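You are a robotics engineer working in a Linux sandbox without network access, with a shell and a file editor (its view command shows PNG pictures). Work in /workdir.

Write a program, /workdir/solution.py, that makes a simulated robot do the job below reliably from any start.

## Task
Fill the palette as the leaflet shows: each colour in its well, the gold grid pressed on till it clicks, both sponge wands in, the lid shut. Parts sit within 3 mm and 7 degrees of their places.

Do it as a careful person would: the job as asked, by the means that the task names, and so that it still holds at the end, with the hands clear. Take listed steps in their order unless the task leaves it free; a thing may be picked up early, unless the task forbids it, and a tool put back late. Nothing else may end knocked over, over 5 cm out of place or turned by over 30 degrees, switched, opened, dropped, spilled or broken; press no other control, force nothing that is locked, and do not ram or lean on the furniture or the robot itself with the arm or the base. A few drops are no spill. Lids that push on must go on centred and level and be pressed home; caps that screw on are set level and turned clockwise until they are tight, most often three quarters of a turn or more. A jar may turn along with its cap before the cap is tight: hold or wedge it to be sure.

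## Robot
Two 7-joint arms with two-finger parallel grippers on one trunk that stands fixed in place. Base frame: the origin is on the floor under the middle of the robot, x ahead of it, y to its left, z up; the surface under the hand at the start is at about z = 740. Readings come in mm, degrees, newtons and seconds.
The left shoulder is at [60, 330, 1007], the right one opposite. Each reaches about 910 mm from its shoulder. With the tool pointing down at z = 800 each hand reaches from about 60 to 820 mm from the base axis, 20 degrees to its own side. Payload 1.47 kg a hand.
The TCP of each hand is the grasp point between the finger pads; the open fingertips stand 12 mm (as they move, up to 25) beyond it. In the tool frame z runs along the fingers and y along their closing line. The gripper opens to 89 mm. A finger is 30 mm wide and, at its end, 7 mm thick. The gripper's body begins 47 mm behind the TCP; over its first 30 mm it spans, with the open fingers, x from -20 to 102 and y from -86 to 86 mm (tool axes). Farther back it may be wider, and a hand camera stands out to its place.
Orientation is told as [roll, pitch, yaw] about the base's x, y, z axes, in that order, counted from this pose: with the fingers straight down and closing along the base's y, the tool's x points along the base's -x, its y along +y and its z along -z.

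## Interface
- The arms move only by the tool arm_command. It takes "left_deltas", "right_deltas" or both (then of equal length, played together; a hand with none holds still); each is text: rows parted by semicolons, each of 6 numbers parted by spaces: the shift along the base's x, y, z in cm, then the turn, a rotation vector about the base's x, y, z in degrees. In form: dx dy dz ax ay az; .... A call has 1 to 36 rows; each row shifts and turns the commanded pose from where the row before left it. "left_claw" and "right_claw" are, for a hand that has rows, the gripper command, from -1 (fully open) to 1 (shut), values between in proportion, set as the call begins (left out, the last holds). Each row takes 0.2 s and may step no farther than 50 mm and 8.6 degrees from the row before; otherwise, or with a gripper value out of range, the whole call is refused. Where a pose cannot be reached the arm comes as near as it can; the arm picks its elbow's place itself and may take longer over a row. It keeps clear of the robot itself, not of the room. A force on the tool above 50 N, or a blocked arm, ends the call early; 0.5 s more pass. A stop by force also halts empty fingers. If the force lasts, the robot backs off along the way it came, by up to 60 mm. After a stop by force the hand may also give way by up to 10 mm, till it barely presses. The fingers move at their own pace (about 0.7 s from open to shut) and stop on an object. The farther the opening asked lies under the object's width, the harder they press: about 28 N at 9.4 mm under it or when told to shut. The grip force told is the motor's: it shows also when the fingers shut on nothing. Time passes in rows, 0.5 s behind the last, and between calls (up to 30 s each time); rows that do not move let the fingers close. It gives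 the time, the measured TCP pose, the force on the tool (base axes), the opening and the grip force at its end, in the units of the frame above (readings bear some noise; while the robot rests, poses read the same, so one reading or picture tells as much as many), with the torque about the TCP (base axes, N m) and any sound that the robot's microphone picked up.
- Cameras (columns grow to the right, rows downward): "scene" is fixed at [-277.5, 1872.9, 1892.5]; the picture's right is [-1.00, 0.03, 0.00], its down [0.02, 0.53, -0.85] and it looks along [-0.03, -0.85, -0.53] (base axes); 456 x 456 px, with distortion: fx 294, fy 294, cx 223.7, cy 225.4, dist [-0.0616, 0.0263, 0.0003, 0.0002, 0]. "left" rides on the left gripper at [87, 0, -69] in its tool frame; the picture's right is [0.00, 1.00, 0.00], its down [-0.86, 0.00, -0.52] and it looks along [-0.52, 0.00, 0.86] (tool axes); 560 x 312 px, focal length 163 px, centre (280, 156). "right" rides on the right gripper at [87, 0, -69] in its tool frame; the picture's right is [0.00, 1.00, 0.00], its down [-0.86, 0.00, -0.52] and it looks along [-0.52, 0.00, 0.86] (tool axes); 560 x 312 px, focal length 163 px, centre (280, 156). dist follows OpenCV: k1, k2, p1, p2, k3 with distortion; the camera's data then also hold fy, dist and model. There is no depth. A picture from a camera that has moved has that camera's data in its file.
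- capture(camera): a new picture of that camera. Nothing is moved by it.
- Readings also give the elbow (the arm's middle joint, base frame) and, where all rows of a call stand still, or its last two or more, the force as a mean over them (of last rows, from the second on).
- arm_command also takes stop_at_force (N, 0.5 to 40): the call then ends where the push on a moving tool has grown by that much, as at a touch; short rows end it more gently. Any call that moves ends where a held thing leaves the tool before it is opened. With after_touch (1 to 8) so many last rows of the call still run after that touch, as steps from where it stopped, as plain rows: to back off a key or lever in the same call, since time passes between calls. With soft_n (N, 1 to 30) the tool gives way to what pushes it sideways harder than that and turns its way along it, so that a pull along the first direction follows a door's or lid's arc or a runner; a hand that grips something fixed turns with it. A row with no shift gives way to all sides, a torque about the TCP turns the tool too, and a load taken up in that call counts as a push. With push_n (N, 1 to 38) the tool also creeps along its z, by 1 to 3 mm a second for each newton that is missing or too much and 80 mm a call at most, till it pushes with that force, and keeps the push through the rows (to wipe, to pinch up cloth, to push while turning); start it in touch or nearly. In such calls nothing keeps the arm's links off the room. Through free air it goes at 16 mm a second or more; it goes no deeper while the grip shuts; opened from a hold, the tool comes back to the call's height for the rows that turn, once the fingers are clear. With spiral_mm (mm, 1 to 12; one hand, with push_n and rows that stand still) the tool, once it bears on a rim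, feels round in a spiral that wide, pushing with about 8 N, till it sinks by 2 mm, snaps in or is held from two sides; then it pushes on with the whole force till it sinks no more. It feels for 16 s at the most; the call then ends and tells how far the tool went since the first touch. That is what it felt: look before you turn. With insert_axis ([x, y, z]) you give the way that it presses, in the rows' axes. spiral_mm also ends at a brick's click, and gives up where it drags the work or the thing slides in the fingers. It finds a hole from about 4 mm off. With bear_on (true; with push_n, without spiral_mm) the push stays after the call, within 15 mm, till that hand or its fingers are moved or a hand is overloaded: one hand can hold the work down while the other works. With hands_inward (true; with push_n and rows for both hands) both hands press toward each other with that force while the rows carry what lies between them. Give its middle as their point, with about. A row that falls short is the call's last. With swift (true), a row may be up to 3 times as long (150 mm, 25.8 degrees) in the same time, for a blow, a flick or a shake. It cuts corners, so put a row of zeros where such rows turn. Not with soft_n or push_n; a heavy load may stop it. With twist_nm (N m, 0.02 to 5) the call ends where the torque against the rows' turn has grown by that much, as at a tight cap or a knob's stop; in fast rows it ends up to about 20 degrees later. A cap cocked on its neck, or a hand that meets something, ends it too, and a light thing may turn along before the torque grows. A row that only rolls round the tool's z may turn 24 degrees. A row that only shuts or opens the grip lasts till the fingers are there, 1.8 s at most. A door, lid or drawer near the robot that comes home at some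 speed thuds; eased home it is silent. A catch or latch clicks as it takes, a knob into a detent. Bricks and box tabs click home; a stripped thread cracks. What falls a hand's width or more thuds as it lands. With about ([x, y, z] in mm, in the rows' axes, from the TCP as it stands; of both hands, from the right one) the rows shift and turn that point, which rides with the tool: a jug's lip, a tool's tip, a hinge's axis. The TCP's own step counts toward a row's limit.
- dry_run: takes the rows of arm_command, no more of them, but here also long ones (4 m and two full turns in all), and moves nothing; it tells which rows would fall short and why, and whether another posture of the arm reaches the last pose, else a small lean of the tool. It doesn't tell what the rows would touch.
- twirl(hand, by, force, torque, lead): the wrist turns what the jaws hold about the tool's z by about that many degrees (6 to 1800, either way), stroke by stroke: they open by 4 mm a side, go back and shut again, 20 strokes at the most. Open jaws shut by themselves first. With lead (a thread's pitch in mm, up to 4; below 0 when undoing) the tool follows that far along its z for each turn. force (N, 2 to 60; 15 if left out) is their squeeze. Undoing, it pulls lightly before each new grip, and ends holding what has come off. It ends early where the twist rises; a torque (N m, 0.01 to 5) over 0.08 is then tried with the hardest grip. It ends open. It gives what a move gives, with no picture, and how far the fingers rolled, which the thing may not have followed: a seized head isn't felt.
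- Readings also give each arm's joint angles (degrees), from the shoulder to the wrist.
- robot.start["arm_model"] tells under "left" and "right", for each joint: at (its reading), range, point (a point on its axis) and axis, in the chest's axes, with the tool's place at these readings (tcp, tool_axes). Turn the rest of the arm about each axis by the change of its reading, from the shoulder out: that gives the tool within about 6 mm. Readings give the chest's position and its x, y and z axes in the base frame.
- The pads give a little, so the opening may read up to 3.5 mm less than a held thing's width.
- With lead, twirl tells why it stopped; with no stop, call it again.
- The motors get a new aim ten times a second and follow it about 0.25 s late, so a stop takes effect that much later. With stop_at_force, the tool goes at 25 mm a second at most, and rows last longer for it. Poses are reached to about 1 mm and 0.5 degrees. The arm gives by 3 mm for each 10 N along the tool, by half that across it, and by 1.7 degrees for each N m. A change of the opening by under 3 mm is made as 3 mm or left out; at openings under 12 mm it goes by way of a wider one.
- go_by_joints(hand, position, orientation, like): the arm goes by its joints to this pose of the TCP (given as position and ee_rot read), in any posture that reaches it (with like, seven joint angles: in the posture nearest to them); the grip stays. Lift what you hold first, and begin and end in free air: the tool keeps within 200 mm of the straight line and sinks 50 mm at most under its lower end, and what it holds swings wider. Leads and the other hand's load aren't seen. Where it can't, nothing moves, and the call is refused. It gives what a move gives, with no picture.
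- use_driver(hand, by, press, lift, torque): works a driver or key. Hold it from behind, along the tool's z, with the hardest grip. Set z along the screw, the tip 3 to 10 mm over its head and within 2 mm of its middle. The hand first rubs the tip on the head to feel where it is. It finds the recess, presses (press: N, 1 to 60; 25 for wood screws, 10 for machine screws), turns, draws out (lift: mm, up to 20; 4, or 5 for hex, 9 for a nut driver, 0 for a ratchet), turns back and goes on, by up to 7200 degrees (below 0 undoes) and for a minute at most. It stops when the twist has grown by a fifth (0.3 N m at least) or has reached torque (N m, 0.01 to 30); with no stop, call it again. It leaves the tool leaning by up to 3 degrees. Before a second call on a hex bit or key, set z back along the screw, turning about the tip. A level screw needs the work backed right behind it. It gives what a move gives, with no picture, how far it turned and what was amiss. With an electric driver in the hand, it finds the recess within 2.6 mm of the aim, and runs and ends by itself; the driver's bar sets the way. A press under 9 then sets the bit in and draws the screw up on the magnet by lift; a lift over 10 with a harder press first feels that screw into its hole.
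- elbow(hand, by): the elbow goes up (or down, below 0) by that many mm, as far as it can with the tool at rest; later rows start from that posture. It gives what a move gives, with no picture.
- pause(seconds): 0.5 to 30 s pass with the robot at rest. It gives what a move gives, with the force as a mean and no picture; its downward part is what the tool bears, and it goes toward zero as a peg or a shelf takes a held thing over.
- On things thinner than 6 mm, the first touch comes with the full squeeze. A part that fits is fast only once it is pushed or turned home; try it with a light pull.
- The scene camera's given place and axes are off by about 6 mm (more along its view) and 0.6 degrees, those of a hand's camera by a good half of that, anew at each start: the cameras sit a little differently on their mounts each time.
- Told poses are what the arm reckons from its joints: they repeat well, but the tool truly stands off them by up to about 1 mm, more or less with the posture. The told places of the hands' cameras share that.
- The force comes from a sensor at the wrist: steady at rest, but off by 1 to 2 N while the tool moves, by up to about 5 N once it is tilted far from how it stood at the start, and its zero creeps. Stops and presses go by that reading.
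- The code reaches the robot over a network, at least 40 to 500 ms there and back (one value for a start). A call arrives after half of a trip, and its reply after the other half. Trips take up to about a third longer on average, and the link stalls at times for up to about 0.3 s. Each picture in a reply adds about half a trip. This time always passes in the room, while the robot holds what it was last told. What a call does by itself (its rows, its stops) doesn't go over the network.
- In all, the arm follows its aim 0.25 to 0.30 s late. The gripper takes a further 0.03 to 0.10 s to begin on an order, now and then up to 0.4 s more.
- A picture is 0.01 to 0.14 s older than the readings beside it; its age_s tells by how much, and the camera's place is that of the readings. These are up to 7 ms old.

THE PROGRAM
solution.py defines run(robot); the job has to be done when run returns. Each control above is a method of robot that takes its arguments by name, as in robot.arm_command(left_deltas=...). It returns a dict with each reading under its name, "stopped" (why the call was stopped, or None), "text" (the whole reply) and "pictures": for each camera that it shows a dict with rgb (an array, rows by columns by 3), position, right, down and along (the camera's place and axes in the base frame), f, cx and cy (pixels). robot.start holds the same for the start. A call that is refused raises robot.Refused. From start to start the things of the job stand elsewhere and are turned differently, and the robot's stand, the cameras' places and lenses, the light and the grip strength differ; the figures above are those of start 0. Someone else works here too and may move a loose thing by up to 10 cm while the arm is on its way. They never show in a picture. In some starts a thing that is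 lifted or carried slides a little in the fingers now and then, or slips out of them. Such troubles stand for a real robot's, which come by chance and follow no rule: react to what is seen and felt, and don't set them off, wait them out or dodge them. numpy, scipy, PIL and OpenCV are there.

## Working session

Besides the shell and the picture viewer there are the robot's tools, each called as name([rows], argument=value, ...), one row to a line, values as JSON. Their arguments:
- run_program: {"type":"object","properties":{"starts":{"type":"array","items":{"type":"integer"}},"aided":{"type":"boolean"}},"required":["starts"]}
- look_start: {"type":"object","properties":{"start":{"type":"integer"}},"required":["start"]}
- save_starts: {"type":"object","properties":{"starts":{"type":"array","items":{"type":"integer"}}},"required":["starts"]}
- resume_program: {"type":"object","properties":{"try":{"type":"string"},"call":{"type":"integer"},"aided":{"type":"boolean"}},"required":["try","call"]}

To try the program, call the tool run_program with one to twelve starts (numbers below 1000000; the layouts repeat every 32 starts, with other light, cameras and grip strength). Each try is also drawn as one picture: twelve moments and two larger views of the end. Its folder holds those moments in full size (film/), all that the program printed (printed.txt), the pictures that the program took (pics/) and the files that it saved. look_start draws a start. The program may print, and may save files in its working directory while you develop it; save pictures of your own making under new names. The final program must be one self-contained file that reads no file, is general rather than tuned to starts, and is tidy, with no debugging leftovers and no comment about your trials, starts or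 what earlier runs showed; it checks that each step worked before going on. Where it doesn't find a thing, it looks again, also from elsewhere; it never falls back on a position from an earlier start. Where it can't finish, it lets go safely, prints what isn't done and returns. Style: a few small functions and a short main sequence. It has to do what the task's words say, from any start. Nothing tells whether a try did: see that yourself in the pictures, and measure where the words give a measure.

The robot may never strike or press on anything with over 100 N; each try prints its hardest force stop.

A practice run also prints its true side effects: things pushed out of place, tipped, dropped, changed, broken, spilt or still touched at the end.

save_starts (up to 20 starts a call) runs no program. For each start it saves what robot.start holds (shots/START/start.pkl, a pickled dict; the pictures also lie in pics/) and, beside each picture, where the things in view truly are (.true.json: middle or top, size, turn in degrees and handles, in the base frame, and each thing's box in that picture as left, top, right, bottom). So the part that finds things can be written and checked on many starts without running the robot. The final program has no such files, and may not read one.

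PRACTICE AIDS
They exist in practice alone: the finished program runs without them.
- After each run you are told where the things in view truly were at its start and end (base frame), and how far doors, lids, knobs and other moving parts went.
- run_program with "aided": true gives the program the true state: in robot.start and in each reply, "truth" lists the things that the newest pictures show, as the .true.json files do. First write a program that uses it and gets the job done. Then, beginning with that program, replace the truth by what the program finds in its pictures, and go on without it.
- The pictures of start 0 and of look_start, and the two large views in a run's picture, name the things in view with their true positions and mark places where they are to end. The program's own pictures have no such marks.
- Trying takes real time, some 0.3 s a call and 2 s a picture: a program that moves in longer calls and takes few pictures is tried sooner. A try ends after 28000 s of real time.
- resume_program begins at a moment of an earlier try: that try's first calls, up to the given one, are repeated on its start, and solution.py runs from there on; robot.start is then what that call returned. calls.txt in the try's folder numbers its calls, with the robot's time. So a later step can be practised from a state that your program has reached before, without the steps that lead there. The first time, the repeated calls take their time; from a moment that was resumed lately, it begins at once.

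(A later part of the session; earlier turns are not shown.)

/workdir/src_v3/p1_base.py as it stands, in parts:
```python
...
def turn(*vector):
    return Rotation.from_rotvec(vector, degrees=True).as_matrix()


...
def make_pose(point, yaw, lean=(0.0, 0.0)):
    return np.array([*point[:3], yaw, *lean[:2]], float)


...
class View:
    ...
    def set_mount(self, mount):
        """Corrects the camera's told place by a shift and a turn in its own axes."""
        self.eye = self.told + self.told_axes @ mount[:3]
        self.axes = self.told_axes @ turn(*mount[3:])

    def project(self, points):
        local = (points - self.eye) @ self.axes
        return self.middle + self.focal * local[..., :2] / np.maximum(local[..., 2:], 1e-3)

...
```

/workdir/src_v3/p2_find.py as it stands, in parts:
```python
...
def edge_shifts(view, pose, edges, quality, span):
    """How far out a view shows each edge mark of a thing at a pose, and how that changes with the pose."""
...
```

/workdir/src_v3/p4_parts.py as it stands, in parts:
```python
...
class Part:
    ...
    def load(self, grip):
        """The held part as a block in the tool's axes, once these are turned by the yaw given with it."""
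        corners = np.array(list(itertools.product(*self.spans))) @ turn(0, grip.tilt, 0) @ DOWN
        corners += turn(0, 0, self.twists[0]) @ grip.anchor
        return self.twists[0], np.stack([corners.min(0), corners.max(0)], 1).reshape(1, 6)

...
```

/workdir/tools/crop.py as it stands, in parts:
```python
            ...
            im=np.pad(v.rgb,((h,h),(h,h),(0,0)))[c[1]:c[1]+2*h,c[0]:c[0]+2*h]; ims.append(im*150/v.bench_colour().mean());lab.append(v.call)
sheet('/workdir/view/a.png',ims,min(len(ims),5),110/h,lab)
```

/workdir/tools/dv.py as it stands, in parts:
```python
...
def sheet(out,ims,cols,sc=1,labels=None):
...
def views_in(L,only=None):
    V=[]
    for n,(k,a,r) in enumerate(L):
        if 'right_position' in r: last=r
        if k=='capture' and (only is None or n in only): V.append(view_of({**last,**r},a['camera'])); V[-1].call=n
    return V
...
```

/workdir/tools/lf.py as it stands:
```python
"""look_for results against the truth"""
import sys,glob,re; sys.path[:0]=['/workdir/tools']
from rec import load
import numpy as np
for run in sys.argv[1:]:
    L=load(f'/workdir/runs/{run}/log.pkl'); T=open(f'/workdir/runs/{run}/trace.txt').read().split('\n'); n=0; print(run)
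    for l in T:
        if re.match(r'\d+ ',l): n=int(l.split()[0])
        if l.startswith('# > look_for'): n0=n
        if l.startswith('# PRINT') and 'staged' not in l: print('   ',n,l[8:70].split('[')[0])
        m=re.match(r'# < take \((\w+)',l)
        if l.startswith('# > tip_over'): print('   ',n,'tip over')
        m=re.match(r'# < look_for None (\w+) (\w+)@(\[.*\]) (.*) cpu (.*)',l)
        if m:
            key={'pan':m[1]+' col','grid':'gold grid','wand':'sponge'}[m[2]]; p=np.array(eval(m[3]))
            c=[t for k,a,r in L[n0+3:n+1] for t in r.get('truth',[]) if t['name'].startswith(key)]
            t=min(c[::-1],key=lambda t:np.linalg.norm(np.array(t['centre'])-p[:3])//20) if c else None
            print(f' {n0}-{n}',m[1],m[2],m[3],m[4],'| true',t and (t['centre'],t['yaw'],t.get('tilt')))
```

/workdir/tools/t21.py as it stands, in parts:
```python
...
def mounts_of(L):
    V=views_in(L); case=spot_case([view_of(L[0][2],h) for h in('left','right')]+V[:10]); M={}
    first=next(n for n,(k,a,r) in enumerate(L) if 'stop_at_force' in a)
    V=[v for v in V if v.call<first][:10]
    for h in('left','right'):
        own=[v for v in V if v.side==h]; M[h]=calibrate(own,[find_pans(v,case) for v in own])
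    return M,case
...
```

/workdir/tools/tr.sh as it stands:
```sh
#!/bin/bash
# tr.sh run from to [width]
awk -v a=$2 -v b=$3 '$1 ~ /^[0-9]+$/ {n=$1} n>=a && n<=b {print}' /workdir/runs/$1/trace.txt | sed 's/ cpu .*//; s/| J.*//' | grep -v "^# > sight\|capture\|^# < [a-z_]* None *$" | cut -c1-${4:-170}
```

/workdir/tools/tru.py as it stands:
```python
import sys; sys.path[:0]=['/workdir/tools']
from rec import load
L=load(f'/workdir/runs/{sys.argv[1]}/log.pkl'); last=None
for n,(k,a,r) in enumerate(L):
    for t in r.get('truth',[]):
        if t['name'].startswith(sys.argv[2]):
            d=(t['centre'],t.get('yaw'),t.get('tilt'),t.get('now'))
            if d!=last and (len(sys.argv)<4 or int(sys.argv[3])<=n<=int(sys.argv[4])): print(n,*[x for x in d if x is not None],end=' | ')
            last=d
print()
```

```bash
cd /workdir; python tools/lf.py 028_start221 | head -40; grep "< survey" runs/028_start221/trace.txt | cut -c1-900; python tools/tru.py 028_start221 blue; python tools/tru.py 028_start221 purple
```

```text
028_start221
    239 the blue pan has moved in the fingers
    267 the blue pan does not sit right
 269-278 blue pan [549.0, -70.2, 758.0, 0.0] askew | true ([548.0, -69.0, 752.0], 90.0, 0)
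    311 the blue pan does not go in
    341 the blue pan does not sit right
 343-352 blue pan [550.0, -70.0, 758.0, 0.0] askew | true ([548.0, -69.0, 752.0], 89.0, 0)
    359 the fingers missed the blue pan
 361-370 blue pan [550.0, -71.0, 758.0, 0.0] askew | true ([549.0, -70.0, 752.0], 90.0, 0)
    403 the blue pan does not sit right
 405-413 blue pan [548.4, -70.9, 758.0, 0.0] askew | true ([547.0, -69.0, 752.0], 90.0, 0)
    450 the blue pan does not sit right
 452-460 blue pan [547.6, -70.8, 758.0, 0.0] askew | true ([547.0, -69.0, 752.0], 90.0, 0)
    494 the blue pan does not sit right
 496-504 blue pan [549.0, -69.8, 758.0, 0.0] askew | true ([548.0, -69.0, 752.0], 90.0, 0)
    537 the blue pan does not sit right
 539-547 blue pan [548.4, -69.4, 758.0, 0.0] askew | true ([547.0, -69.0, 752.0], 90.0, 0)
    583 the blue pan does not sit right
 585-593 blue pan [547.8, -71.6, 758.0, 0.0] askew | true ([547.0, -71.0, 752.0], 91.0, 0)
    593 Not done, as a step failed again and again: the blue pan is no
# < survey True ([586.8, -70.4, 752.0, -0.0],[832.7, -69.9, 740.0, 2.0],cream pan@[429.9, -95.5, 748.0, -39.6],yellow pan@[700.4, -189.8, 748.0, -26.3],orange pan@[544.1, -295.8, 748.0, -20.4],pink pan@[390.2, -22.4, 748.0, -10.9],red pan@[457.3, -178.4, 748.0, 40.1],brown pan@[727.1, -99.7, 748.0, 24.8],green pan@[782.0, 33.7, 748.0, -26.2],blue pan@[423.8, 34.7, 748.0, -39.7],purple pan@[432.2, 124.0, 748.0, -20.7],gold grid@[644.2, 154.3, 748.0, 14.2],inner wand@[666.4, -317.0, 755.0, 65.8],outer wand@[626.6, -298.5, 755.0, 66.0]) cpu 8.8
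0 [423.0, 35.0, 744.0] 50.0 0 | 235 [423.0, 36.0, 744.0] 50.0 0 | 236 [423.0, 36.0, 779.0] 50.0 0 | 237 [551.0, -70.0, 782.0] 90.0 0 | 238 [551.0, -69.0, 763.0] 90.0 0 | 241 [551.0, -70.0, 790.0] 90.0 0 | 242 [443.0, -70.0, 774.0] 90.0 0 | 243 [443.0, -70.0, 744.0] 90.0 0 | 245 [443.0, -69.0, 744.0] 90.0 0 | 254 [443.0, -70.0, 744.0] 90.0 0 | 255 [442.0, -70.0, 779.0] 90.0 0 | 256 [552.0, -70.0, 785.0] 90.0 0 | 257 [552.0, -69.0, 767.0] 90.0 0 | 259 [556.0, -70.0, 767.0] 90.0 0 | 260 [556.0, -70.0, 756.0] 90.0 0 | 262 [547.0, -69.0, 754.0] 90.0 0 | 263 [548.0, -69.0, 752.0] 90.0 0 | 286 [548.0, -70.0, 752.0] 90.0 0 | 287 [547.0, -70.0, 784.0] 90.0 0 | 288 [448.0, -69.0, 776.0] 90.0 0 | 289 [447.0, -70.0, 744.0] 90.0 0 | 301 [448.0, -70.0, 744.0] 90.0 0 | 302 [448.0, -71.0, 779.0] 90.0 0 | 303 [557.0, -71.0, 782.0] 90.0 0 | 304 [557.0, -70.0, 763.0] 90.0 1 | 306 [559.0, -70.0, 763.0] 90.0 1 | 307 [558.0, -70.0, 756.0] 90.0 1 | 308 [559.0, -69.0, 756.0] 90.0 0 | 309 [556.0, -71.0, 755.0] 92.0 0 | 310 [547.0, -71.0, 752.0] 90.0 1 | 311 [548.0, -69.0, 752.0] 90.0 0 | 313 [549.0, -62.0, 785.0] 90.0 1 | 314 [548.0, -69.0, 786.0] 90.0 0 | 315 [448.0, -70.0, 774.0] 90.0 0 | 316 [449.0, -70.0, 744.0] 90.0 0 | 328 [449.0, -71.0, 744.0] 91.0 0 | 329 [449.0, -71.0, 778.0] 91.0 0 | 330 [556.0, -71.0, 785.0] 90.0 0 | 331 [556.0, -71.0, 767.0] 90.0 0 | 332 [556.0, -71.0, 766.0] 90.0 0 | 333 [556.0, -70.0, 767.0] 90.0 0 | 334 [556.0, -70.0, 756.0] 90.0 0 | 335 [556.0, -70.0, 755.0] 90.0 0 | 336 [549.0, -69.0, 753.0] 90.0 0 | 337 [548.0, -69.0, 752.0] 89.0 0 | 359 [549.0, -70.0, 752.0] 90.0 0 | 377 [549.0, -71.0, 752.0] 90.0 0 | 378 [549.0, -71.0, 786.0] 90.0 0 | 379 [448.0, -70.0, 776.0] 90.0 0 | 380 [447.0, -70.0, 744.0] 90.0 0 | 391 [447.0, -72.0, 744.0] 90.0 0 | 392 [447.0, -71.0, 779.0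] 90.0 0 | 393 [557.0, -70.0, 786.0] 90.0 0 | 394 [557.0, -70.0, 767.0] 90.0 0 | 396 [556.0, -71.0, 767.0] 90.0 0 | 397 [556.0, -71.0, 756.0] 90.0 0 | 398 [557.0, -71.0, 756.0] 90.0 0 | 399 [547.0, -70.0, 754.0] 90.0 1 | 400 [547.0, -69.0, 752.0] 90.0 0 | 421 [547.0, -70.0, 752.0] 90.0 0 | 422 [546.0, -71.0, 786.0] 90.0 0 | 423 [447.0, -71.0, 776.0] 90.0 0 | 424 [447.0, -72.0, 744.0] 90.0 0 | 436 [448.0, -73.0, 744.0] 91.0 0 | 437 [447.0, -73.0, 779.0] 91.0 0 | 438 [556.0, -71.0, 786.0] 90.0 1 | 439 [557.0, -70.0, 767.0] 90.0 1 | 440 [556.0, -70.0, 767.0] 90.0 1 | 441 [557.0, -70.0, 767.0] 90.0 1 | 442 [556.0, -71.0, 766.0] 89.0 0 | 443 [557.0, -71.0, 767.0] 89.0 0 | 444 [556.0, -71.0, 755.0] 90.0 1 | 446 [546.0, -68.0, 754.0] 91.0 1 | 447 [547.0, -69.0, 752.0] 90.0 0 | 467 [547.0, -70.0, 752.0] 90.0 0 | 468 [546.0, -71.0, 786.0] 90.0 0 | 469 [448.0, -70.0, 775.0] 90.0 0 | 470 [448.0, -71.0, 744.0] 90.0 0 | 481 [449.0, -72.0, 744.0] 90.0 0 | 482 [448.0, -72.0, 778.0] 90.0 0 | 483 [557.0, -70.0, 785.0] 89.0 0 | 484 [557.0, -71.0, 767.0] 89.0 0 | 485 [556.0, -71.0, 767.0] 89.0 0 | 487 [557.0, -71.0, 767.0] 90.0 0 | 488 [558.0, -70.0, 756.0] 90.0 0 | 489 [558.0, -71.0, 756.0] 90.0 0 | 490 [548.0, -69.0, 753.0] 90.0 0 | 491 [548.0, -69.0, 752.0] 90.0 0 | 513 [547.0, -70.0, 786.0] 90.0 0 | 514 [448.0, -70.0, 775.0] 90.0 0 | 515 [448.0, -71.0, 744.0] 90.0 0 | 525 [448.0, -72.0, 744.0] 90.0 0 | 526 [448.0, -72.0, 778.0] 90.0 0 | 527 [556.0, -71.0, 785.0] 90.0 0 | 528 [556.0, -70.0, 767.0] 90.0 0 | 531 [556.0, -70.0, 757.0] 90.0 0 | 533 [547.0, -69.0, 754.0] 90.0 1 | 534 [547.0, -69.0, 752.0] 90.0 0 | 555 [548.0, -69.0, 752.0] 90.0 0 | 556 [547.0, -69.0, 786.0] 90.0 0 | 557 [447.0, -70.0, 775.0] 90.0 0 | 558 [447.0, -70.0, 744.0] 90.0 0 | 559 [448.0, -70.0, 744.0] 90.0 0 | 570 [448.0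, -72.0, 744.0] 90.0 0 | 571 [448.0, -72.0, 779.0] 90.0 0 | 572 [556.0, -70.0, 786.0] 90.0 1 | 573 [556.0, -71.0, 767.0] 89.0 1 | 575 [556.0, -70.0, 767.0] 90.0 0 | 576 [556.0, -71.0, 755.0] 89.0 0 | 577 [556.0, -71.0, 755.0] 90.0 0 | 578 [546.0, -72.0, 754.0] 91.0 1 | 579 [548.0, -70.0, 752.0] 90.0 0 | 580 [547.0, -71.0, 752.0] 91.0 0 | 
0 [431.0, 125.0, 744.0] -20.0 0 | 
```

```bash
cd /workdir; tools/tr.sh 028_start221 222 300 160
```

```text
222 arm r 11 saf=3.0 429.6 [553.0,-31.5,779.5] [0.4,0.0,-0.2] F[-0.4,-0.2,0.4] w 28.1 STOP 10 (right hand): the force on the tool changed by as much as was   
223 arm r 1  430.7 [553.2,-31.3,779.5] [0.4,-0.1,-0.2] F[-0.9,-0.3,2.0] w 28.1   
224 arm r 3 n=6.0 mm=4.0 438.7 [550.8,-30.8,776.7] [-0.2,0.0,-0.5] F[-0.2,-0.2,0.7] w 28.1 STOP 3 (right hand): it sank and bears again, or is held from two sid
# > release right G([0.6, 0.0, 19.6],0,0.0,0.0) [552.5, -31.7, 756.0, 0.2]
225 arm r 3 claw=0.28 440.3 [550.8,-30.8,776.7] [-0.2,0.0,-0.5] F[-0.5,-0.1,0.1] w 32.0   
226 arm r 4  442.0 [551.3,-31.0,810.2] [-0.2,0.0,-0.5] F[-0.2,0.1,0.1] w 32.0   
227 arm r 3 claw=0.01 443.6 [551.3,-30.9,810.1] [-0.2,0.0,-0.5] F[-0.2,0.2,0.0] w 43.9   
# < sight [550.1, -31.5, 756.0, -1.0] 
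# > take . blue pan@[423.8, 34.7, 748.0, -39.7]
229 arm r 6 claw=0.01 446.3 [423.8,34.8,801.5] [-0.1,0.0,-39.5] F[-0.2,-0.1,0.2] w 43.9   
# < sight [423.8, 34.7, 748.0, -39.5] 
231 arm r 3  448.2 [424.0,34.5,782.3] [-0.2,0.0,-39.4] F[-0.5,0.2,0.2] w 43.9   
232 arm r 16 saf=4.0 452.0 [424.1,35.0,763.7] [-0.1,0.0,-39.5] F[-0.7,0.1,0.8] w 43.9 STOP 15 (right hand): the force on the tool changed by as much as was   
233 arm r 1  453.0 [424.2,35.0,763.7] [0.0,0.0,-39.5] F[-0.9,-0.2,2.6] w 43.9   
234 arm r 2  454.2 [423.7,34.7,766.8] [-0.2,0.0,-39.5] F[-0.3,0.0,-0.1] w 43.9   
235 arm r 3 claw=0.55 456.1 [423.8,34.8,766.7] [-0.2,0.0,-39.5] F[-0.3,0.1,-0.1] w 28.1   
236 arm r 4  457.7 [424.1,35.0,802.0] [-0.1,0.0,-39.5] F[-0.2,0.2,-0.2] w 28.1   
# < take (right,G([-0.1, 0.0, 18.7],0,0.0,0.0),[552.6, -69.7, 756.0, 0.2]) 
# > seat . right G([-0.1, 0.0, 18.7],0,0.0,0.0)
237 arm r 7  459.9 [551.9,-69.8,808.3] [0.3,0.0,-0.2] F[-0.4,0.1,0.0] w 28.1   
238 arm r 3  461.3 [552.2,-69.6,789.7] [0.3,0.0,0.3] F[-0.3,0.2,0.1] w 28.1   
# > seen_held blue pan@None . [-0.1, 0.0, 18.7]
# PRINT the blue pan has moved in the fingers
# > recover .
240 arm r 3 claw=0.55 463.4 [552.2,-69.7,789.9] [0.3,0.0,0.3] F[-0.4,0.0,0.1] w 28.1   
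241 arm r 4  465.0 [552.0,-70.1,816.7] [0.3,-0.1,0.3] F[-0.5,-0.1,-0.5] w 28.1   
# > lay_aside . right
# > set_down . right G([-0.1, 0.0, 18.7],0,0,0.0) [444.7, -70.0, 748.0, 0.2]
242 arm r 5  467.0 [444.8,-69.8,800.6] [-0.2,0.3,0.2] F[-0.3,-0.2,0.1] w 28.1   
243 arm r 26 saf=3.0 472.2 [444.5,-69.7,770.3] [-0.2,0.3,0.3] F[-0.2,0.0,0.4] w 28.1 STOP 22 (right hand): the force on the tool changed by as much as was   
244 arm r 1  473.2 [444.6,-69.6,770.2] [-0.2,0.3,0.3] F[-0.7,-0.3,2.5] w 28.1   
# > release right G([-0.1, 0.0, 18.7],0,0,0.0) [444.7, -70.0, 748.0, 0.2]
245 arm r 3 claw=0.28 475.0 [444.6,-69.4,769.4] [-0.2,0.2,0.3] F[-0.4,0.2,0.0] w 32.0   
246 arm r 4  476.6 [444.4,-69.9,802.9] [-0.1,0.1,0.2] F[-0.4,0.2,-0.3] w 32.0   
# > take . blue pan@[444.7, -70.0, 748.0, 0.2]
247 arm r 2 claw=0.01 478.0 [444.5,-69.7,801.7] [-0.1,0.2,0.2] F[-0.6,0.0,-0.4] w 43.9   
# < sight [444.2, -70.0, 748.0, 0.0] 
249 arm r 3  479.8 [444.0,-70.2,781.6] [-0.1,-0.3,-0.3] F[-0.2,0.0,-0.2] w 43.9   
250 arm r 16 saf=4.0 483.4 [444.1,-69.9,763.9] [-0.1,-0.3,-0.3] F[-0.5,-0.1,0.2] w 43.9 STOP 15 (right hand): the force on the tool changed by as much as was   
251 arm r 1  484.4 [444.4,-69.8,763.8] [0.0,-0.3,0.2] F[-0.4,-0.1,2.3] w 43.9   
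252 arm r 2  485.7 [444.6,-70.9,766.9] [0.4,0.3,0.2] F[-0.8,0.3,0.0] w 43.9   
253 arm r 2  486.9 [444.6,-70.0,766.9] [0.0,-0.3,0.2] F[-0.7,0.3,0.0] w 43.9   
254 arm r 3 claw=0.55 489.1 [444.6,-70.0,766.9] [0.0,-0.3,0.2] F[-0.6,0.3,0.0] w 28.1   
255 arm r 4  490.7 [443.7,-70.3,801.7] [0.0,0.0,0.1] F[-0.6,0.1,-0.5] w 28.1   
# < take (right,G([0.5, 0.0, 18.9],0,0.0,0.0),[552.6, -69.7, 756.0, 0.2]) 
# > seat . right G([0.5, 0.0, 18.9],0,0.0,0.0)
256 arm r 5  492.5 [553.4,-69.9,807.8] [0.0,0.0,0.1] F[-0.5,-0.1,-0.1] w 28.1   
257 arm r 3  493.9 [553.5,-69.1,789.3] [0.0,0.0,0.2] F[-0.3,0.1,-0.3] w 28.1   
# > seen_held blue pan@None . [0.5, 0.0, 18.9]
# < seen_held [0.2, 0.0, 18.9] 
# > remeasure . (.)
# < remeasure None [595.0, -70.4, 752.0, -0.2]
# > lower_home . right blue pan@None G([0.2, 0.0, 18.9],0,0.0,0.0)
259 arm r 2  495.5 [557.2,-70.5,789.6] [0.0,0.0,-0.3] F[-0.6,0.4,-0.3] w 28.1   
260 arm r 10 saf=3.0 498.4 [557.4,-69.8,778.2] [0.0,0.0,-0.3] F[-0.5,-0.1,0.0] w 28.1 STOP 10 (right hand): the force on the tool changed by as much as was   
261 arm r 1  499.4 [557.6,-69.7,778.2] [0.0,-0.1,-0.3] F[-1.0,-0.3,2.0] w 28.1   
262 arm r 3 n=6.0 mm=4.0 513.0 [548.4,-68.8,776.6] [-0.1,0.1,-0.4] F[-0.7,0.2,3.7] w 28.1   
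# > release right G([0.2, 0.0, 18.9],0,0.0,0.0) [557.0, -70.2, 756.0, -0.2]
263 arm r 3 claw=0.28 514.9 [548.3,-68.9,776.6] [-0.2,0.1,-0.4] F[-0.7,-0.1,-0.7] w 32.0   
264 arm r 4  516.5 [548.0,-69.3,808.0] [-0.2,0.1,-0.4] F[-0.4,0.0,-0.4] w 32.0   
265 arm r 2  517.7 [549.0,-69.3,810.9] [-0.2,0.1,-0.4] F[-0.8,-0.1,-0.4] w 32.0   
266 arm r 3 claw=0.01 519.3 [549.0,-69.3,810.8] [-0.2,0.1,-0.4] F[-0.7,-0.2,-0.4] w 43.9   
# PRINT the blue pan does not sit right
# > recover .
268 arm r 3 claw=-0.08 521.1 [549.0,-69.3,810.8] [-0.2,0.1,-0.4] F[-0.7,0.0,-0.4] w 48.1   
269 arm r 2  522.3 [548.5,-68.5,817.5] [-0.2,0.1,-0.4] F[-0.7,0.3,-0.3] w 48.1   
# > look_for . blue pan@None
270 arm r 35 claw=-1.0 530.2 [555.4,-68.8,837.5] [0.2,-0.1,88.6] F[-0.9,0.2,0.0] w 88.7   
271 arm r 3 claw=-1.0 531.5 [555.9,-69.5,839.5] [0.2,0.0,72.5] F[-0.4,0.2,-0.2] w 88.7   
273 arm r 13 claw=-1.0 535.3 [555.8,-69.7,839.6] [0.2,0.2,163.0] F[-0.4,0.1,-0.3] w 88.7   
275 arm r 13 claw=-1.0 539.3 [555.9,-68.8,839.6] [0.2,-0.1,-107.4] F[-0.7,-0.3,-0.4] w 88.7   
277 arm r 13 claw=-1.0 543.1 [556.5,-69.0,839.5] [-0.1,-0.3,-17.5] F[-0.6,-0.3,-0.4] w 88.7   
# < look_for None blue pan@[549.0, -70.2, 758.0, 0.0] askew
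# > take . blue pan@[549.0, -70.2, 758.0, 0.0]
279 arm r 4 claw=0.15 552.3 [548.0,-69.7,811.2] [0.0,0.1,-0.1] F[-0.7,0.3,0.0] w 38.0   
280 arm r 3  553.8 [548.5,-70.5,792.1] [0.0,0.1,-0.2] F[-0.6,0.0,-0.2] w 38.0   
281 arm r 12 saf=4.0 557.1 [548.7,-70.0,778.7] [-0.1,0.2,-0.2] F[-0.6,-1.6,0.0] w 37.6 STOP 12 (right hand): the force on the tool changed by as much as was   
282 arm r 1  558.1 [548.9,-70.4,777.8] [-0.1,0.1,-0.2] F[-0.7,-1.6,0.0] w 37.6   
283 arm r 2  559.5 [548.8,-70.2,779.0] [0.0,-0.4,0.3] F[-0.3,-0.7,-0.4] w 37.6   
284 arm r 2  560.8 [548.7,-70.5,777.9] [-0.1,0.1,-0.2] F[-1.0,-0.5,-0.3] w 37.6   
285 arm r 2  562.0 [549.1,-70.0,779.6] [0.3,0.1,0.3] F[-0.5,-1.4,0.1] w 37.6   
286 arm r 3 claw=0.55 563.6 [549.0,-69.9,779.2] [0.3,0.2,0.3] F[-0.6,0.5,-0.1] w 28.1   
287 arm r 4  565.2 [548.8,-69.8,811.1] [-0.1,0.1,-0.2] F[-0.5,0.4,-0.4] w 27.5   
# < take (right,G([-0.0, 0.0, 21.2],0,0.0,0.0),[557.0, -70.2, 756.0, -0.2]) 
# > lay_aside . right
# > set_down . right G([-0.0, 0.0, 21.2],0,0,0.0) [449.0, -69.8, 748.0, -0.2]
288 arm r 5  567.2 [449.0,-69.2,803.1] [-0.1,0.0,-0.2] F[-0.5,0.3,-0.9] w 27.5   
289 arm r 26 saf=3.0 572.7 [448.6,-69.8,771.0] [-0.1,0.1,-0.2] F[-0.3,0.2,0.0] w 27.5 STOP 23 (right hand): the force on the tool changed by as much as was   
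290 arm r 1  573.7 [448.7,-69.7,770.9] [-0.1,0.1,-0.2] F[-0.6,-0.1,2.3] w 27.5   
# > release right G([-0.0, 0.0, 21.2],0,0,0.0) [449.0, -69.8, 748.0, -0.2]
291 arm r 3 claw=0.28 575.3 [448.6,-69.7,770.0] [-0.1,0.1,-0.2] F[-0.4,0.6,-0.3] w 32.4   
292 arm r 4  576.9 [448.8,-69.4,804.0] [-0.1,0.1,-0.2] F[-0.8,-0.2,-0.4] w 32.4   
# > take . blue pan@[449.0, -69.8, 748.0, -0.2]
293 arm r 2 claw=0.01 578.3 [448.8,-69.5,801.6] [-0.1,0.1,-0.2] F[-0.6,0.2,-0.3] w 44.5   
# < sight [448.2, -70.4, 748.0, 0.2] 
295 arm r 3  580.1 [448.0,-70.5,782.0] [-0.1,-0.4,0.3] F[-0.8,0.2,-0.3] w 44.5   
296 arm r 16 saf=4.0 583.9 [448.3,-70.5,763.6] [0.0,-0.3,0.3] F[-1.0,0.1,-0.1] w 44.5 STOP 15 (right hand): the force on the tool changed by as much as was   
297 arm r 1  584.9 [448.4,-70.4,763.6] [0.0,-0.3,0.3] F[-1.4,-0.3,2.5] w 44.5   
298 arm r 2  586.1 [448.3,-70.5,766.6] [-0.1,0.2,-0.2] F[-0.7,0.0,-0.1] w 44.5   
299 arm r 2  587.3 [448.3,-70.6,767.8] [0.4,0.2,0.3] F[-0.8,0.1,-0.4] w 44.5   
300 arm r 2  588.5 [448.5,-70.7,766.6] [-0.1,0.2,0.3] F[-0.7,0.2,-0.2] w 44.5   
```

```bash
cd /workdir; awk '$1 ~ /^[0-9]+$/ {n=$1} /< remeasure/ {print n, $0}' runs/028_start221/trace.txt | cut -c1-90; python tools/tru.py 028_start221 palette | cut -c1-600; cat tools/t35.py; cat tools/dv.py; cat tools/t21.py
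```

```text
84 # < remeasure None [586.8, -69.7, 752.0, -0.2] cpu 0.0
120 # < remeasure None [586.9, -70.0, 752.0, -0.1] cpu 0.0
140 # < remeasure None [586.9, -70.3, 752.0, 0.3] cpu 0.0
159 # < remeasure None [587.5, -69.6, 752.0, 0.1] cpu 0.0
179 # < remeasure None [588.1, -70.1, 752.0, 0.0] cpu 0.0
198 # < remeasure None [588.1, -70.3, 752.0, 0.1] cpu 0.0
218 # < remeasure None [590.6, -69.6, 752.0, 0.2] cpu 0.0
258 # < remeasure None [595.0, -70.4, 752.0, -0.2] cpu 0.0
305 # < remeasure None [595.3, -70.3, 752.0, -0.1] cpu 0.0
332 # < remeasure None [595.0, -70.2, 752.0, -0.2] cpu 0.0
395 # < remeasure None [594.4, -70.7, 752.0, 0.3] cpu 0.0
440 # < remeasure None [594.6, -71.0, 752.0, -0.3] cpu 0.0
485 # < remeasure None [595.0, -70.9, 752.0, -0.2] cpu 0.0
529 # < remeasure None [594.4, -70.7, 752.0, -0.4] cpu 0.0
574 # < remeasure None [593.8, -70.9, 752.0, -0.5] cpu 0.0
4 [572.0, -70.0, 754.0] -90.0 0 | 5 [681.0, -70.0, 839.0] 112.0 | 5 [572.0, -70.0, 754.0] -90.0 0 | 6 [681.0, -70.0, 839.0] 112.0 | 6 [572.0, -70.0, 754.0] -90.0 0 | 9 [681.0, -70.0, 839.0] 112.0 | 10 [572.0, -70.0, 754.0] -90.0 0 | 10 [681.0, -70.0, 839.0] 112.0 | 13 [572.0, -70.0, 754.0] -90.0 0 | 13 [681.0, -70.0, 839.0] 112.0 | 14 [572.0, -70.0, 754.0] -90.0 0 | 14 [681.0, -70.0, 839.0] 112.0 | 15 [572.0, -70.0, 754.0] -90.0 0 | 15 [681.0, -70.0, 839.0] 112.0 | 16 [572.0, -70.0, 754.0] -90.0 0 | 16 [681.0, -70.0, 839.0] 112.0 | 17 [572.0, -70.0, 754.0] -90.0 0 | 18 [681.0, -70.0, 839.0] 11
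import sys,glob,re; sys.path[:0]=['/workdir/tools']
import numpy as np
for f in sorted(g for a in sys.argv[1:] for g in glob.glob(f'/workdir/runs/{a}/trace.txt')):
    T=open(f).read().split('\n'); out=[]; sp=0
    for i,l in enumerate(T):
        m=re.match(r'# < survey \w+ \((\[.*?\])',l)
        if m: c0=np.array(eval(m[1])); nom=np.array([round((c0[0]-35.5)/50)*50+35.5,round((c0[1]+20)/50)*50-20]); out.append('S%.1f,%.1f'%tuple(c0[:2]-nom))
        m=re.match(r'# < remeasure None (\[.*?\])',l)
        if m:
            c=np.array(eval(m[1])); s=''
            for k in T[i+1:i+9]:
                if 'mm=4' in k: s='*'
                if k.startswith('# > rel'): break
            out.append('%.1f,%.1f'%tuple(c[:2]-nom)+s)
    print(f.split('/')[3][4:],*out)
import sys,pickle,glob,os; sys.path[:0]=['/workdir','/workdir/tools']
import numpy as np,cv2
def build():
    s='\n\n'.join(open(f).read().rstrip('\n')+'\n' for f in sorted(glob.glob('/workdir/src/p*.py')))
    if open('/workdir/core.py').read()!=s: open('/workdir/core.py','w').write(s)
build()
from core import *
from truth import truth
def pkl_view(f,mount=np.zeros(6)):
    p=pickle.load(open(f,'rb')); v=View(p,p['tcp'],p['R'],p['w'],np.array(mount,float)); v.truth=p.get('truth'); return v
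def start_views(s):
    d=pickle.load(open(f'/workdir/shots/{s}/start.pkl','rb'))
    return [View(d['pictures'][h],np.array(d[h+'_position']),Rotation.from_euler('xyz',d[h+'_ee_rot'],degrees=True).as_matrix()@DOWN,d[h+'_grip_width']) for h in('left','right')]
def sheet(out,ims,cols,sc=1,labels=None):
    h=max(i.shape[0] for i in ims);w=max(i.shape[1] for i in ims);o=[]
    for k,i in enumerate(ims):
        i=np.clip(i,0,255).astype(np.uint8)
        if i.ndim==2:i=np.dstack([i]*3)
        b=np.zeros((h,w,3),np.uint8);b[:i.shape[0],:i.shape[1]]=i
        b=cv2.resize(b,None,fx=sc,fy=sc,interpolation=cv2.INTER_CUBIC if sc>=1 else cv2.INTER_AREA)
        if labels: cv2.putText(b,str(labels[k]),(3,14),0,.5,(255,255,0),1)
        o.append(b)
    while len(o)%cols:o.append(o[0]*0)
    cv2.imwrite(out,np.vstack([np.hstack(o[i:i+cols]) for i in range(0,len(o),cols)])[...,::-1])
def case_true(s):
    for t in truth(s%32):
        c=t['centre']
        if t['name']=='palette case': return np.array([c[0]+13.5,c[1]])
    for t in truth(s%32):
        c=t['centre']
        if t['name']=='palette lid': return np.array([c[0]-109+13.5,c[1]])
        if t['name']=='balm stick': return np.array([c[0]+176+13.5,c[1]-370])
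from rec import load
ORDER='cream yellow orange pink red brown green blue purple'.split()
TOURLOGS=[f'/workdir/runs/014_start{s}/log.pkl' for s in(4,7,15,17,25,26,29)]+[f'/workdir/runs/016_start{s}/log.pkl' for s in(0,8,11,21,28,47)]
def view_of(r,h,mount=np.zeros(6)):
    v=View(r['pictures'][h],np.array(r[h+'_position']),Rotation.from_euler('xyz',r[h+'_ee_rot'],degrees=True).as_matrix()@DOWN,r[h+'_grip_width'],mount); v.side=h; v.truth=r.get('truth'); return v
def views_in(L,only=None):
    V=[]
    for n,(k,a,r) in enumerate(L):
        if 'right_position' in r: last=r
        if k=='capture' and (only is None or n in only): V.append(view_of({**last,**r},a['camera'])); V[-1].call=n
    return V
def tour(f):
    L=load(f); V=views_in(L)
    T={}
    for k,a,r in L:
        for t in r.get('truth',[]):
            n=t['name'].split()[0] if 'pan' in t['name'] else t['name']
            if n=='sponge wand':
                n='wand0' if 'wand0' not in T or np.allclose(T['wand0']['centre'],t['centre'],atol=3) else 'wand1'
            T.setdefault(n,t)
    return V,T,L[0][2]
from dv import *
import re
np.set_printoptions(precision=1,suppress=True,linewidth=200)
def mounts_of(L):
    V=views_in(L); case=spot_case([view_of(L[0][2],h) for h in('left','right')]+V[:10]); M={}
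    first=next(n for n,(k,a,r) in enumerate(L) if 'stop_at_force' in a)
    V=[v for v in V if v.call<first][:10]
    for h in('left','right'):
        own=[v for v in V if v.side==h]; M[h]=calibrate(own,[find_pans(v,case) for v in own])
    return M,case
if __name__=='__main__':
  for run in sys.argv[1:]:
    L=load(f'/workdir/runs/{run}/log.pkl'); M,case=mounts_of(L)
    T=open(f'/workdir/runs/{run}/trace.txt').read().split('\n')
    out={'left':[], 'right':[]}
    V={v.call:v for v in views_in(L)}
    for i,l in enumerate(T):
        m=re.match(r'# > seen_held (\w+) (pan|wand)@None . (\[.*\])',l)
        if m:
            n=int(T[i-1].split()[0]); v=V[n]; v.set_mount(M[v.side]); a=np.array(eval(m[3]))
            tr=[t for t in v.truth if t['name'].startswith(m[1]+' col' if m[2]=='pan' else 'sponge')]
            if not tr: continue
            t=min(tr,key=lambda t:np.linalg.norm(t['centre']-v.tcp)); c=(np.array(t['centre'])+(0,0,4 if m[2]=='pan' else 0)-v.tcp)@v.tool
            s=colour_ends(v, v.tcp + v.tool @ (a + (13, 0, 0)), v.tool[:, 0], 8) if m[2]=='pan' else colour_ends(v, v.tcp + v.tool @ (a + (28, 0, -2.5)), v.tool[:, 0], 1.5)
            out[v.side].append(f"{m[1][:2]} {s if s is None else round(s,1)}({c[0]-a[0]:.1f},{c[2]-a[2]:.1f})")
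    for h in out: print(run,h,M[h],' '.join(out[h]))
```

```bash
cd /workdir; python tools/t35.py '027_*' '028_*' | cut -c1-200; cat > tools/t40.py <<'E'
from t21 import *
run=sys.argv[1]
L=load(f'/workdir/runs/{run}/log.pkl'); M,case=mounts_of(L)
V={v.call:v for v in views_in(L)}
case=np.array(eval(sys.argv[2])); ims=[]
for n in map(int,sys.argv[3:]):
    v=V[n]; v.set_mount(M[v.side])
    im=cv2.resize(np.clip(v.rgb,0,255).astype(np.uint8),None,fx=3,fy=3,interpolation=cv2.INTER_CUBIC)
    P=case[:3]+CASE_EDGES[:,:3]@turn(0,0,case[3]).T
    for p in v.project(P): cv2.circle(im,tuple(((p+.5)*3).astype(int)),1,(0,255,0),-1)
    ims.append(im[:600,400:1280])
    s,r=edge_shifts(v,make_pose(case,case[3]),CASE_EDGES,DARKNESS,5.0)
    print(n,v.side,'x',s[np.abs(r[:,0])>.5],'y',s[np.abs(r[:,0])<.5])
sheet('/workdir/view/a.png',ims,2,1,sys.argv[3:])
E
python tools/t40.py 028_start221 '[586,-70,752,0]' 159 198 218 258
```

```text
start18 S-0.8,0.8 -0.9,1.5 -0.6,1.1 -0.2,0.8 -0.2,1.8 -0.1,1.1 0.2,1.0 -0.5,1.9 0.2,0.7 0.1,1.0 -0.3,1.2 -0.2,1.4
start19 S1.2,1.2 0.6,1.5 0.9,1.5 0.5,1.2 0.4,2.0* 0.5,0.9 0.2,0.4 1.0,1.2 0.8,-0.8 0.9,-2.1 0.4,1.2 1.5,1.9
start20 S0.3,-0.8 -0.3,-0.2 0.8,-0.8 0.2,-0.7 0.8,0.1 0.9,-0.5 1.2,-0.8 0.6,0.0 1.9,-0.9 1.1,-0.5 0.3,-0.4 1.8,-0.6
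start23 S0.2,-0.3 0.5,0.5 0.9,0.1 0.8,-0.5 0.9,0.8 1.1,-0.1 0.9,-0.4 0.6,1.1 2.2,-0.1 1.6,-0.3 1.4,0.3 1.4,0.4
start24 S0.8,0.2 0.6,0.7 1.0,-0.1 1.4,-0.6 0.2,0.9 0.5,0.1 1.2,-0.3 0.8,1.1 -1.1,-0.2 -0.4,-0.2 0.9,0.4 1.2,0.4
start30 S-0.2,-0.1 -0.3,0.6 -0.3,0.4 -0.1,-0.8 -0.3,0.5 -0.6,0.1 -0.1,-0.3 -0.2,0.4 0.4,-0.2 -0.3,0.0 -0.7,0.0 0.7,0.3
start31 S-0.6,0.8 -1.4,1.7 -0.8,1.2 -0.9,0.6 0.4,1.4 -1.5,0.9 -1.7,0.4 -1.6,1.9 0.7,0.5 -0.2,0.7 -1.0,1.0 -0.9,1.1
start32 S1.6,0.2 1.7,0.9 1.6,0.9 1.7,0.4 1.7,1.2 1.4,0.5 2.2,0.3 2.2,1.2 2.1,0.2 2.0,0.4 2.1,1.1 2.0,1.0
start33 S-1.6,1.2 -1.2,2.1 -1.2,1.5 -1.4,0.9 -1.4,2.3 -1.2,1.3* -2.0,0.4 -2.4,2.2* -0.3,1.7 -1.2,1.2 -1.8,1.5 -1.0,1.9
start34 S-0.4,-1.0 -0.1,-0.4 0.0,-0.9 -0.3,-1.4 -0.1,-0.2 -0.7,-1.2 0.2,-1.8 -0.4,-0.8 1.0,-0.9 -0.3,-1.8 -0.7,-1.1 1.2,-0.6
start38 S-0.1,0.7 -0.4,1.0 -0.2,0.9 -0.5,0.5 -0.4,1.5 -0.2,0.9 -0.2,0.9 -0.4,1.3 0.0,0.6 -0.2,1.0 -0.6,1.0 0.3,0.9
start39 S-0.6,-0.2 -0.9,0.4 -0.6,0.5 -1.0,-0.4 -0.8,0.8 -0.8,0.2 0.2,-0.1 3.7,1.2* 1.8,0.9* -0.6,-0.2 -1.2,-0.1 -1.3,0.3 -0.1,0.4
start203 S0.9,0.9 0.8,1.4 0.8,1.0 1.0,0.4 0.8,1.8 0.9,1.3 1.5,-0.1 1.0,1.7 1.5,1.1 1.7,-0.1 0.6,1.4 1.3,1.4
start207 S1.2,0.4 1.2,1.4 0.9,0.8 0.4,-0.1 0.9,1.1 1.2,0.5 1.5,0.4 2.0,1.9 2.8,0.6 1.8,0.0 2.3,0.9 2.0,0.7
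start212 S0.3,-0.5 -0.2,0.1 0.5,-0.5 0.4,-0.3 1.1,0.0 0.2,-0.1 1.0,-0.1 1.4,0.2 1.6,-0.5 1.0,-0.2 0.8,-0.1 1.3,-0.2
start213 S-0.5,-0.5 -0.4,0.4 0.0,0.2 -0.2,-0.3 -0.3,0.5* -1.5,0.0 -0.9,0.2 -1.0,0.7* -0.3,-0.2* -1.2,-0.4 -1.5,0.0 -0.1,-0.1
start218 S-0.6,1.1 -0.2,1.8 -0.2,1.7 0.1,1.2 -0.3,2.1 0.0,1.5 -0.1,1.3 -0.5,2.8
start221 S1.3,-0.4 1.3,0.3 1.4,0.0 1.4,-0.3 2.0,0.4 2.6,-0.1 2.6,-0.3 5.1,0.4* 9.5,-0.4* 9.8,-0.3* 9.5,-0.2* 8.9,-0.7* 9.1,-1.0* 9.5,-0.9* 8.9,-0.7* 8.3,-0.9*
start228 S-0.9,0.1 -0.2,0.9 -0.4,0.4 -0.9,0.1 -0.8,0.9 -0.5,0.2 -0.5,-0.7 -0.3,1.0 1.4,0.7 -0.5,0.0 0.0,0.1 0.1,1.0
start232 S1.4,0.1 1.1,1.1 1.5,0.6 1.4,-0.1 1.6,1.1 1.6,0.4 1.3,0.3 2.3,1.0 2.2,0.4 0.3,-0.8 2.1,0.4 1.4,0.1
start238 S-0.3,-0.5 0.1,0.3 0.3,0.1 0.0,-0.5 -0.9,0.6 0.4,0.1 0.6,-0.7 -0.3,0.7 -0.7,-0.3 -1.0,-0.5 -0.5,-0.2 0.5,0.3
start241 S0.6,-0.6 0.2,0.0 0.3,-0.1 0.3,-0.8 -0.5,-1.5 -0.2,-0.7 0.3,-1.3* 1.2,0.6 0.5,-0.3 0.9,-0.7 0.8,-0.1 1.0,0.1
start248 S-0.5,0.0 -0.5,0.6 -1.0,0.3 -0.9,-0.5 -0.6,0.7 -0.6,0.2 -0.8,-0.3 0.0,0.6 -1.0,1.2 -1.9,0.6 -0.6,0.1 -0.3,0.6
start252 S1.3,0.7 1.2,1.2 0.9,1.0 1.6,0.7 1.4,1.7 1.8,1.1 1.4,0.6 1.4,1.2 1.6,-0.3 1.9,0.7 1.5,1.0 1.5,1.6
159 right x [ 1.1  1.6  1.6  1.6  0.5  1.8  1.9  2.1  1.9  1.  50. ] y [-0.1  0.4  0.4  0.4  0.3  0.3  0.3  0.3  0.3  0.3  0.2  0.3  0.2  0.3  0.3  1.3 -0.7 -0.7 -0.8 -0.7 -0.7 -0.6 -0.6 -0.6 -0.7 -0.7 -0.7 -0.6 -0.5 -0.4 -0.5 -0.5 -0.5 -0.5 -0.5 -0.5 -0.4 -0.3 -0.3
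 -0.5 -0.6 -0.5 -0.4 -0.4 -0.4 -0.4 -0.4 -0.4 -0.4 -0.4 -0.4 -0.5  0.2  0.1  0.1  0.1  0.   0.1  0.1  0.1 -0.3 -0.3 -0.4 -0.4 -0.3 -0.3 -0.3 -0.4]
198 right x [2.1 2.3 2.4 2.4 1.6 1.5 2.4 2.6 2.4 1.8] y [-0.3 -0.5 -0.5 -0.4 -0.4 -0.4 -0.4 -0.4 -0.4 -0.4 -0.4 -0.3 -0.3 -0.3 -0.3 -0.3 -0.3 -0.3 -0.3 -0.2 -0.2 -0.2 -0.2 -0.1 -0.1 -0.1 -0.2 -0.2 -0.1 -0.1 -0.1 -0.1 -0.  -0.1  0.   0.   0.2  0.   0.6
  0.8  0.8  0.8  0.9  0.7  0.9  0.8  0.9  0.8  0.9  0.9  0.9  1.  -0.4 -0.4 -0.4 -0.4 -0.3 -0.3 -0.4 -0.3  0.2  0.3  0.4  0.9  0.6  0.4  0.5  0.2]
218 right x [ 1.7  1.6 50.  50.  50.  50.   3.7  1.4] y [-0.1  0.4  0.4  0.8 -0.6 -0.5 -0.5 -0.5 -0.4 -0.5 -0.6 -0.5 -0.6 -0.5 -0.6 -0.6 -0.5 -0.5 -0.5 -0.5 -0.5 -0.4 -0.5 -0.4 -0.5 -0.4 -0.4 -0.5 -0.6 -0.5 -0.5 -0.6 -0.5 -0.5 -0.4 -0.5 -0.4 -0.4 -0.4
 -0.  -0.1  0.  -0.1 -0.  -0.1 -0.  -0.1 -0.2 -0.2 -0.3 -0.2 -0.3 -0.2 -0.2 -0.2]
258 right x [ 1.9 50.  50.  50.  50.  50.  50.  50.  50.  50.  50.   1.5  1.4  1.4 50. ] y [-0.2 -0.2 -0.2 -0.2 -0.2 -0.2 -0.2 -0.2 -0.2 -0.2 -0.2 -0.1 -0.2 -0.2 -0.2 -0.1 -0.2 -0.1 -0.1 -0.2  0.1  0.3  0.5  0.5  0.6  0.4  0.5  0.5  0.5  0.4  0.5  0.5  0.5  0.5  0.4  0.4  0.4  0.5  0.5
  0.5  0.5 -0.1 -0.1 -0.1 -0.1 -0.1 -0.1 -0.1 -0.1 -0.1 -0.2 -0.3 -0.1 -0.3 -0.2 -0.1 -0.2]
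```

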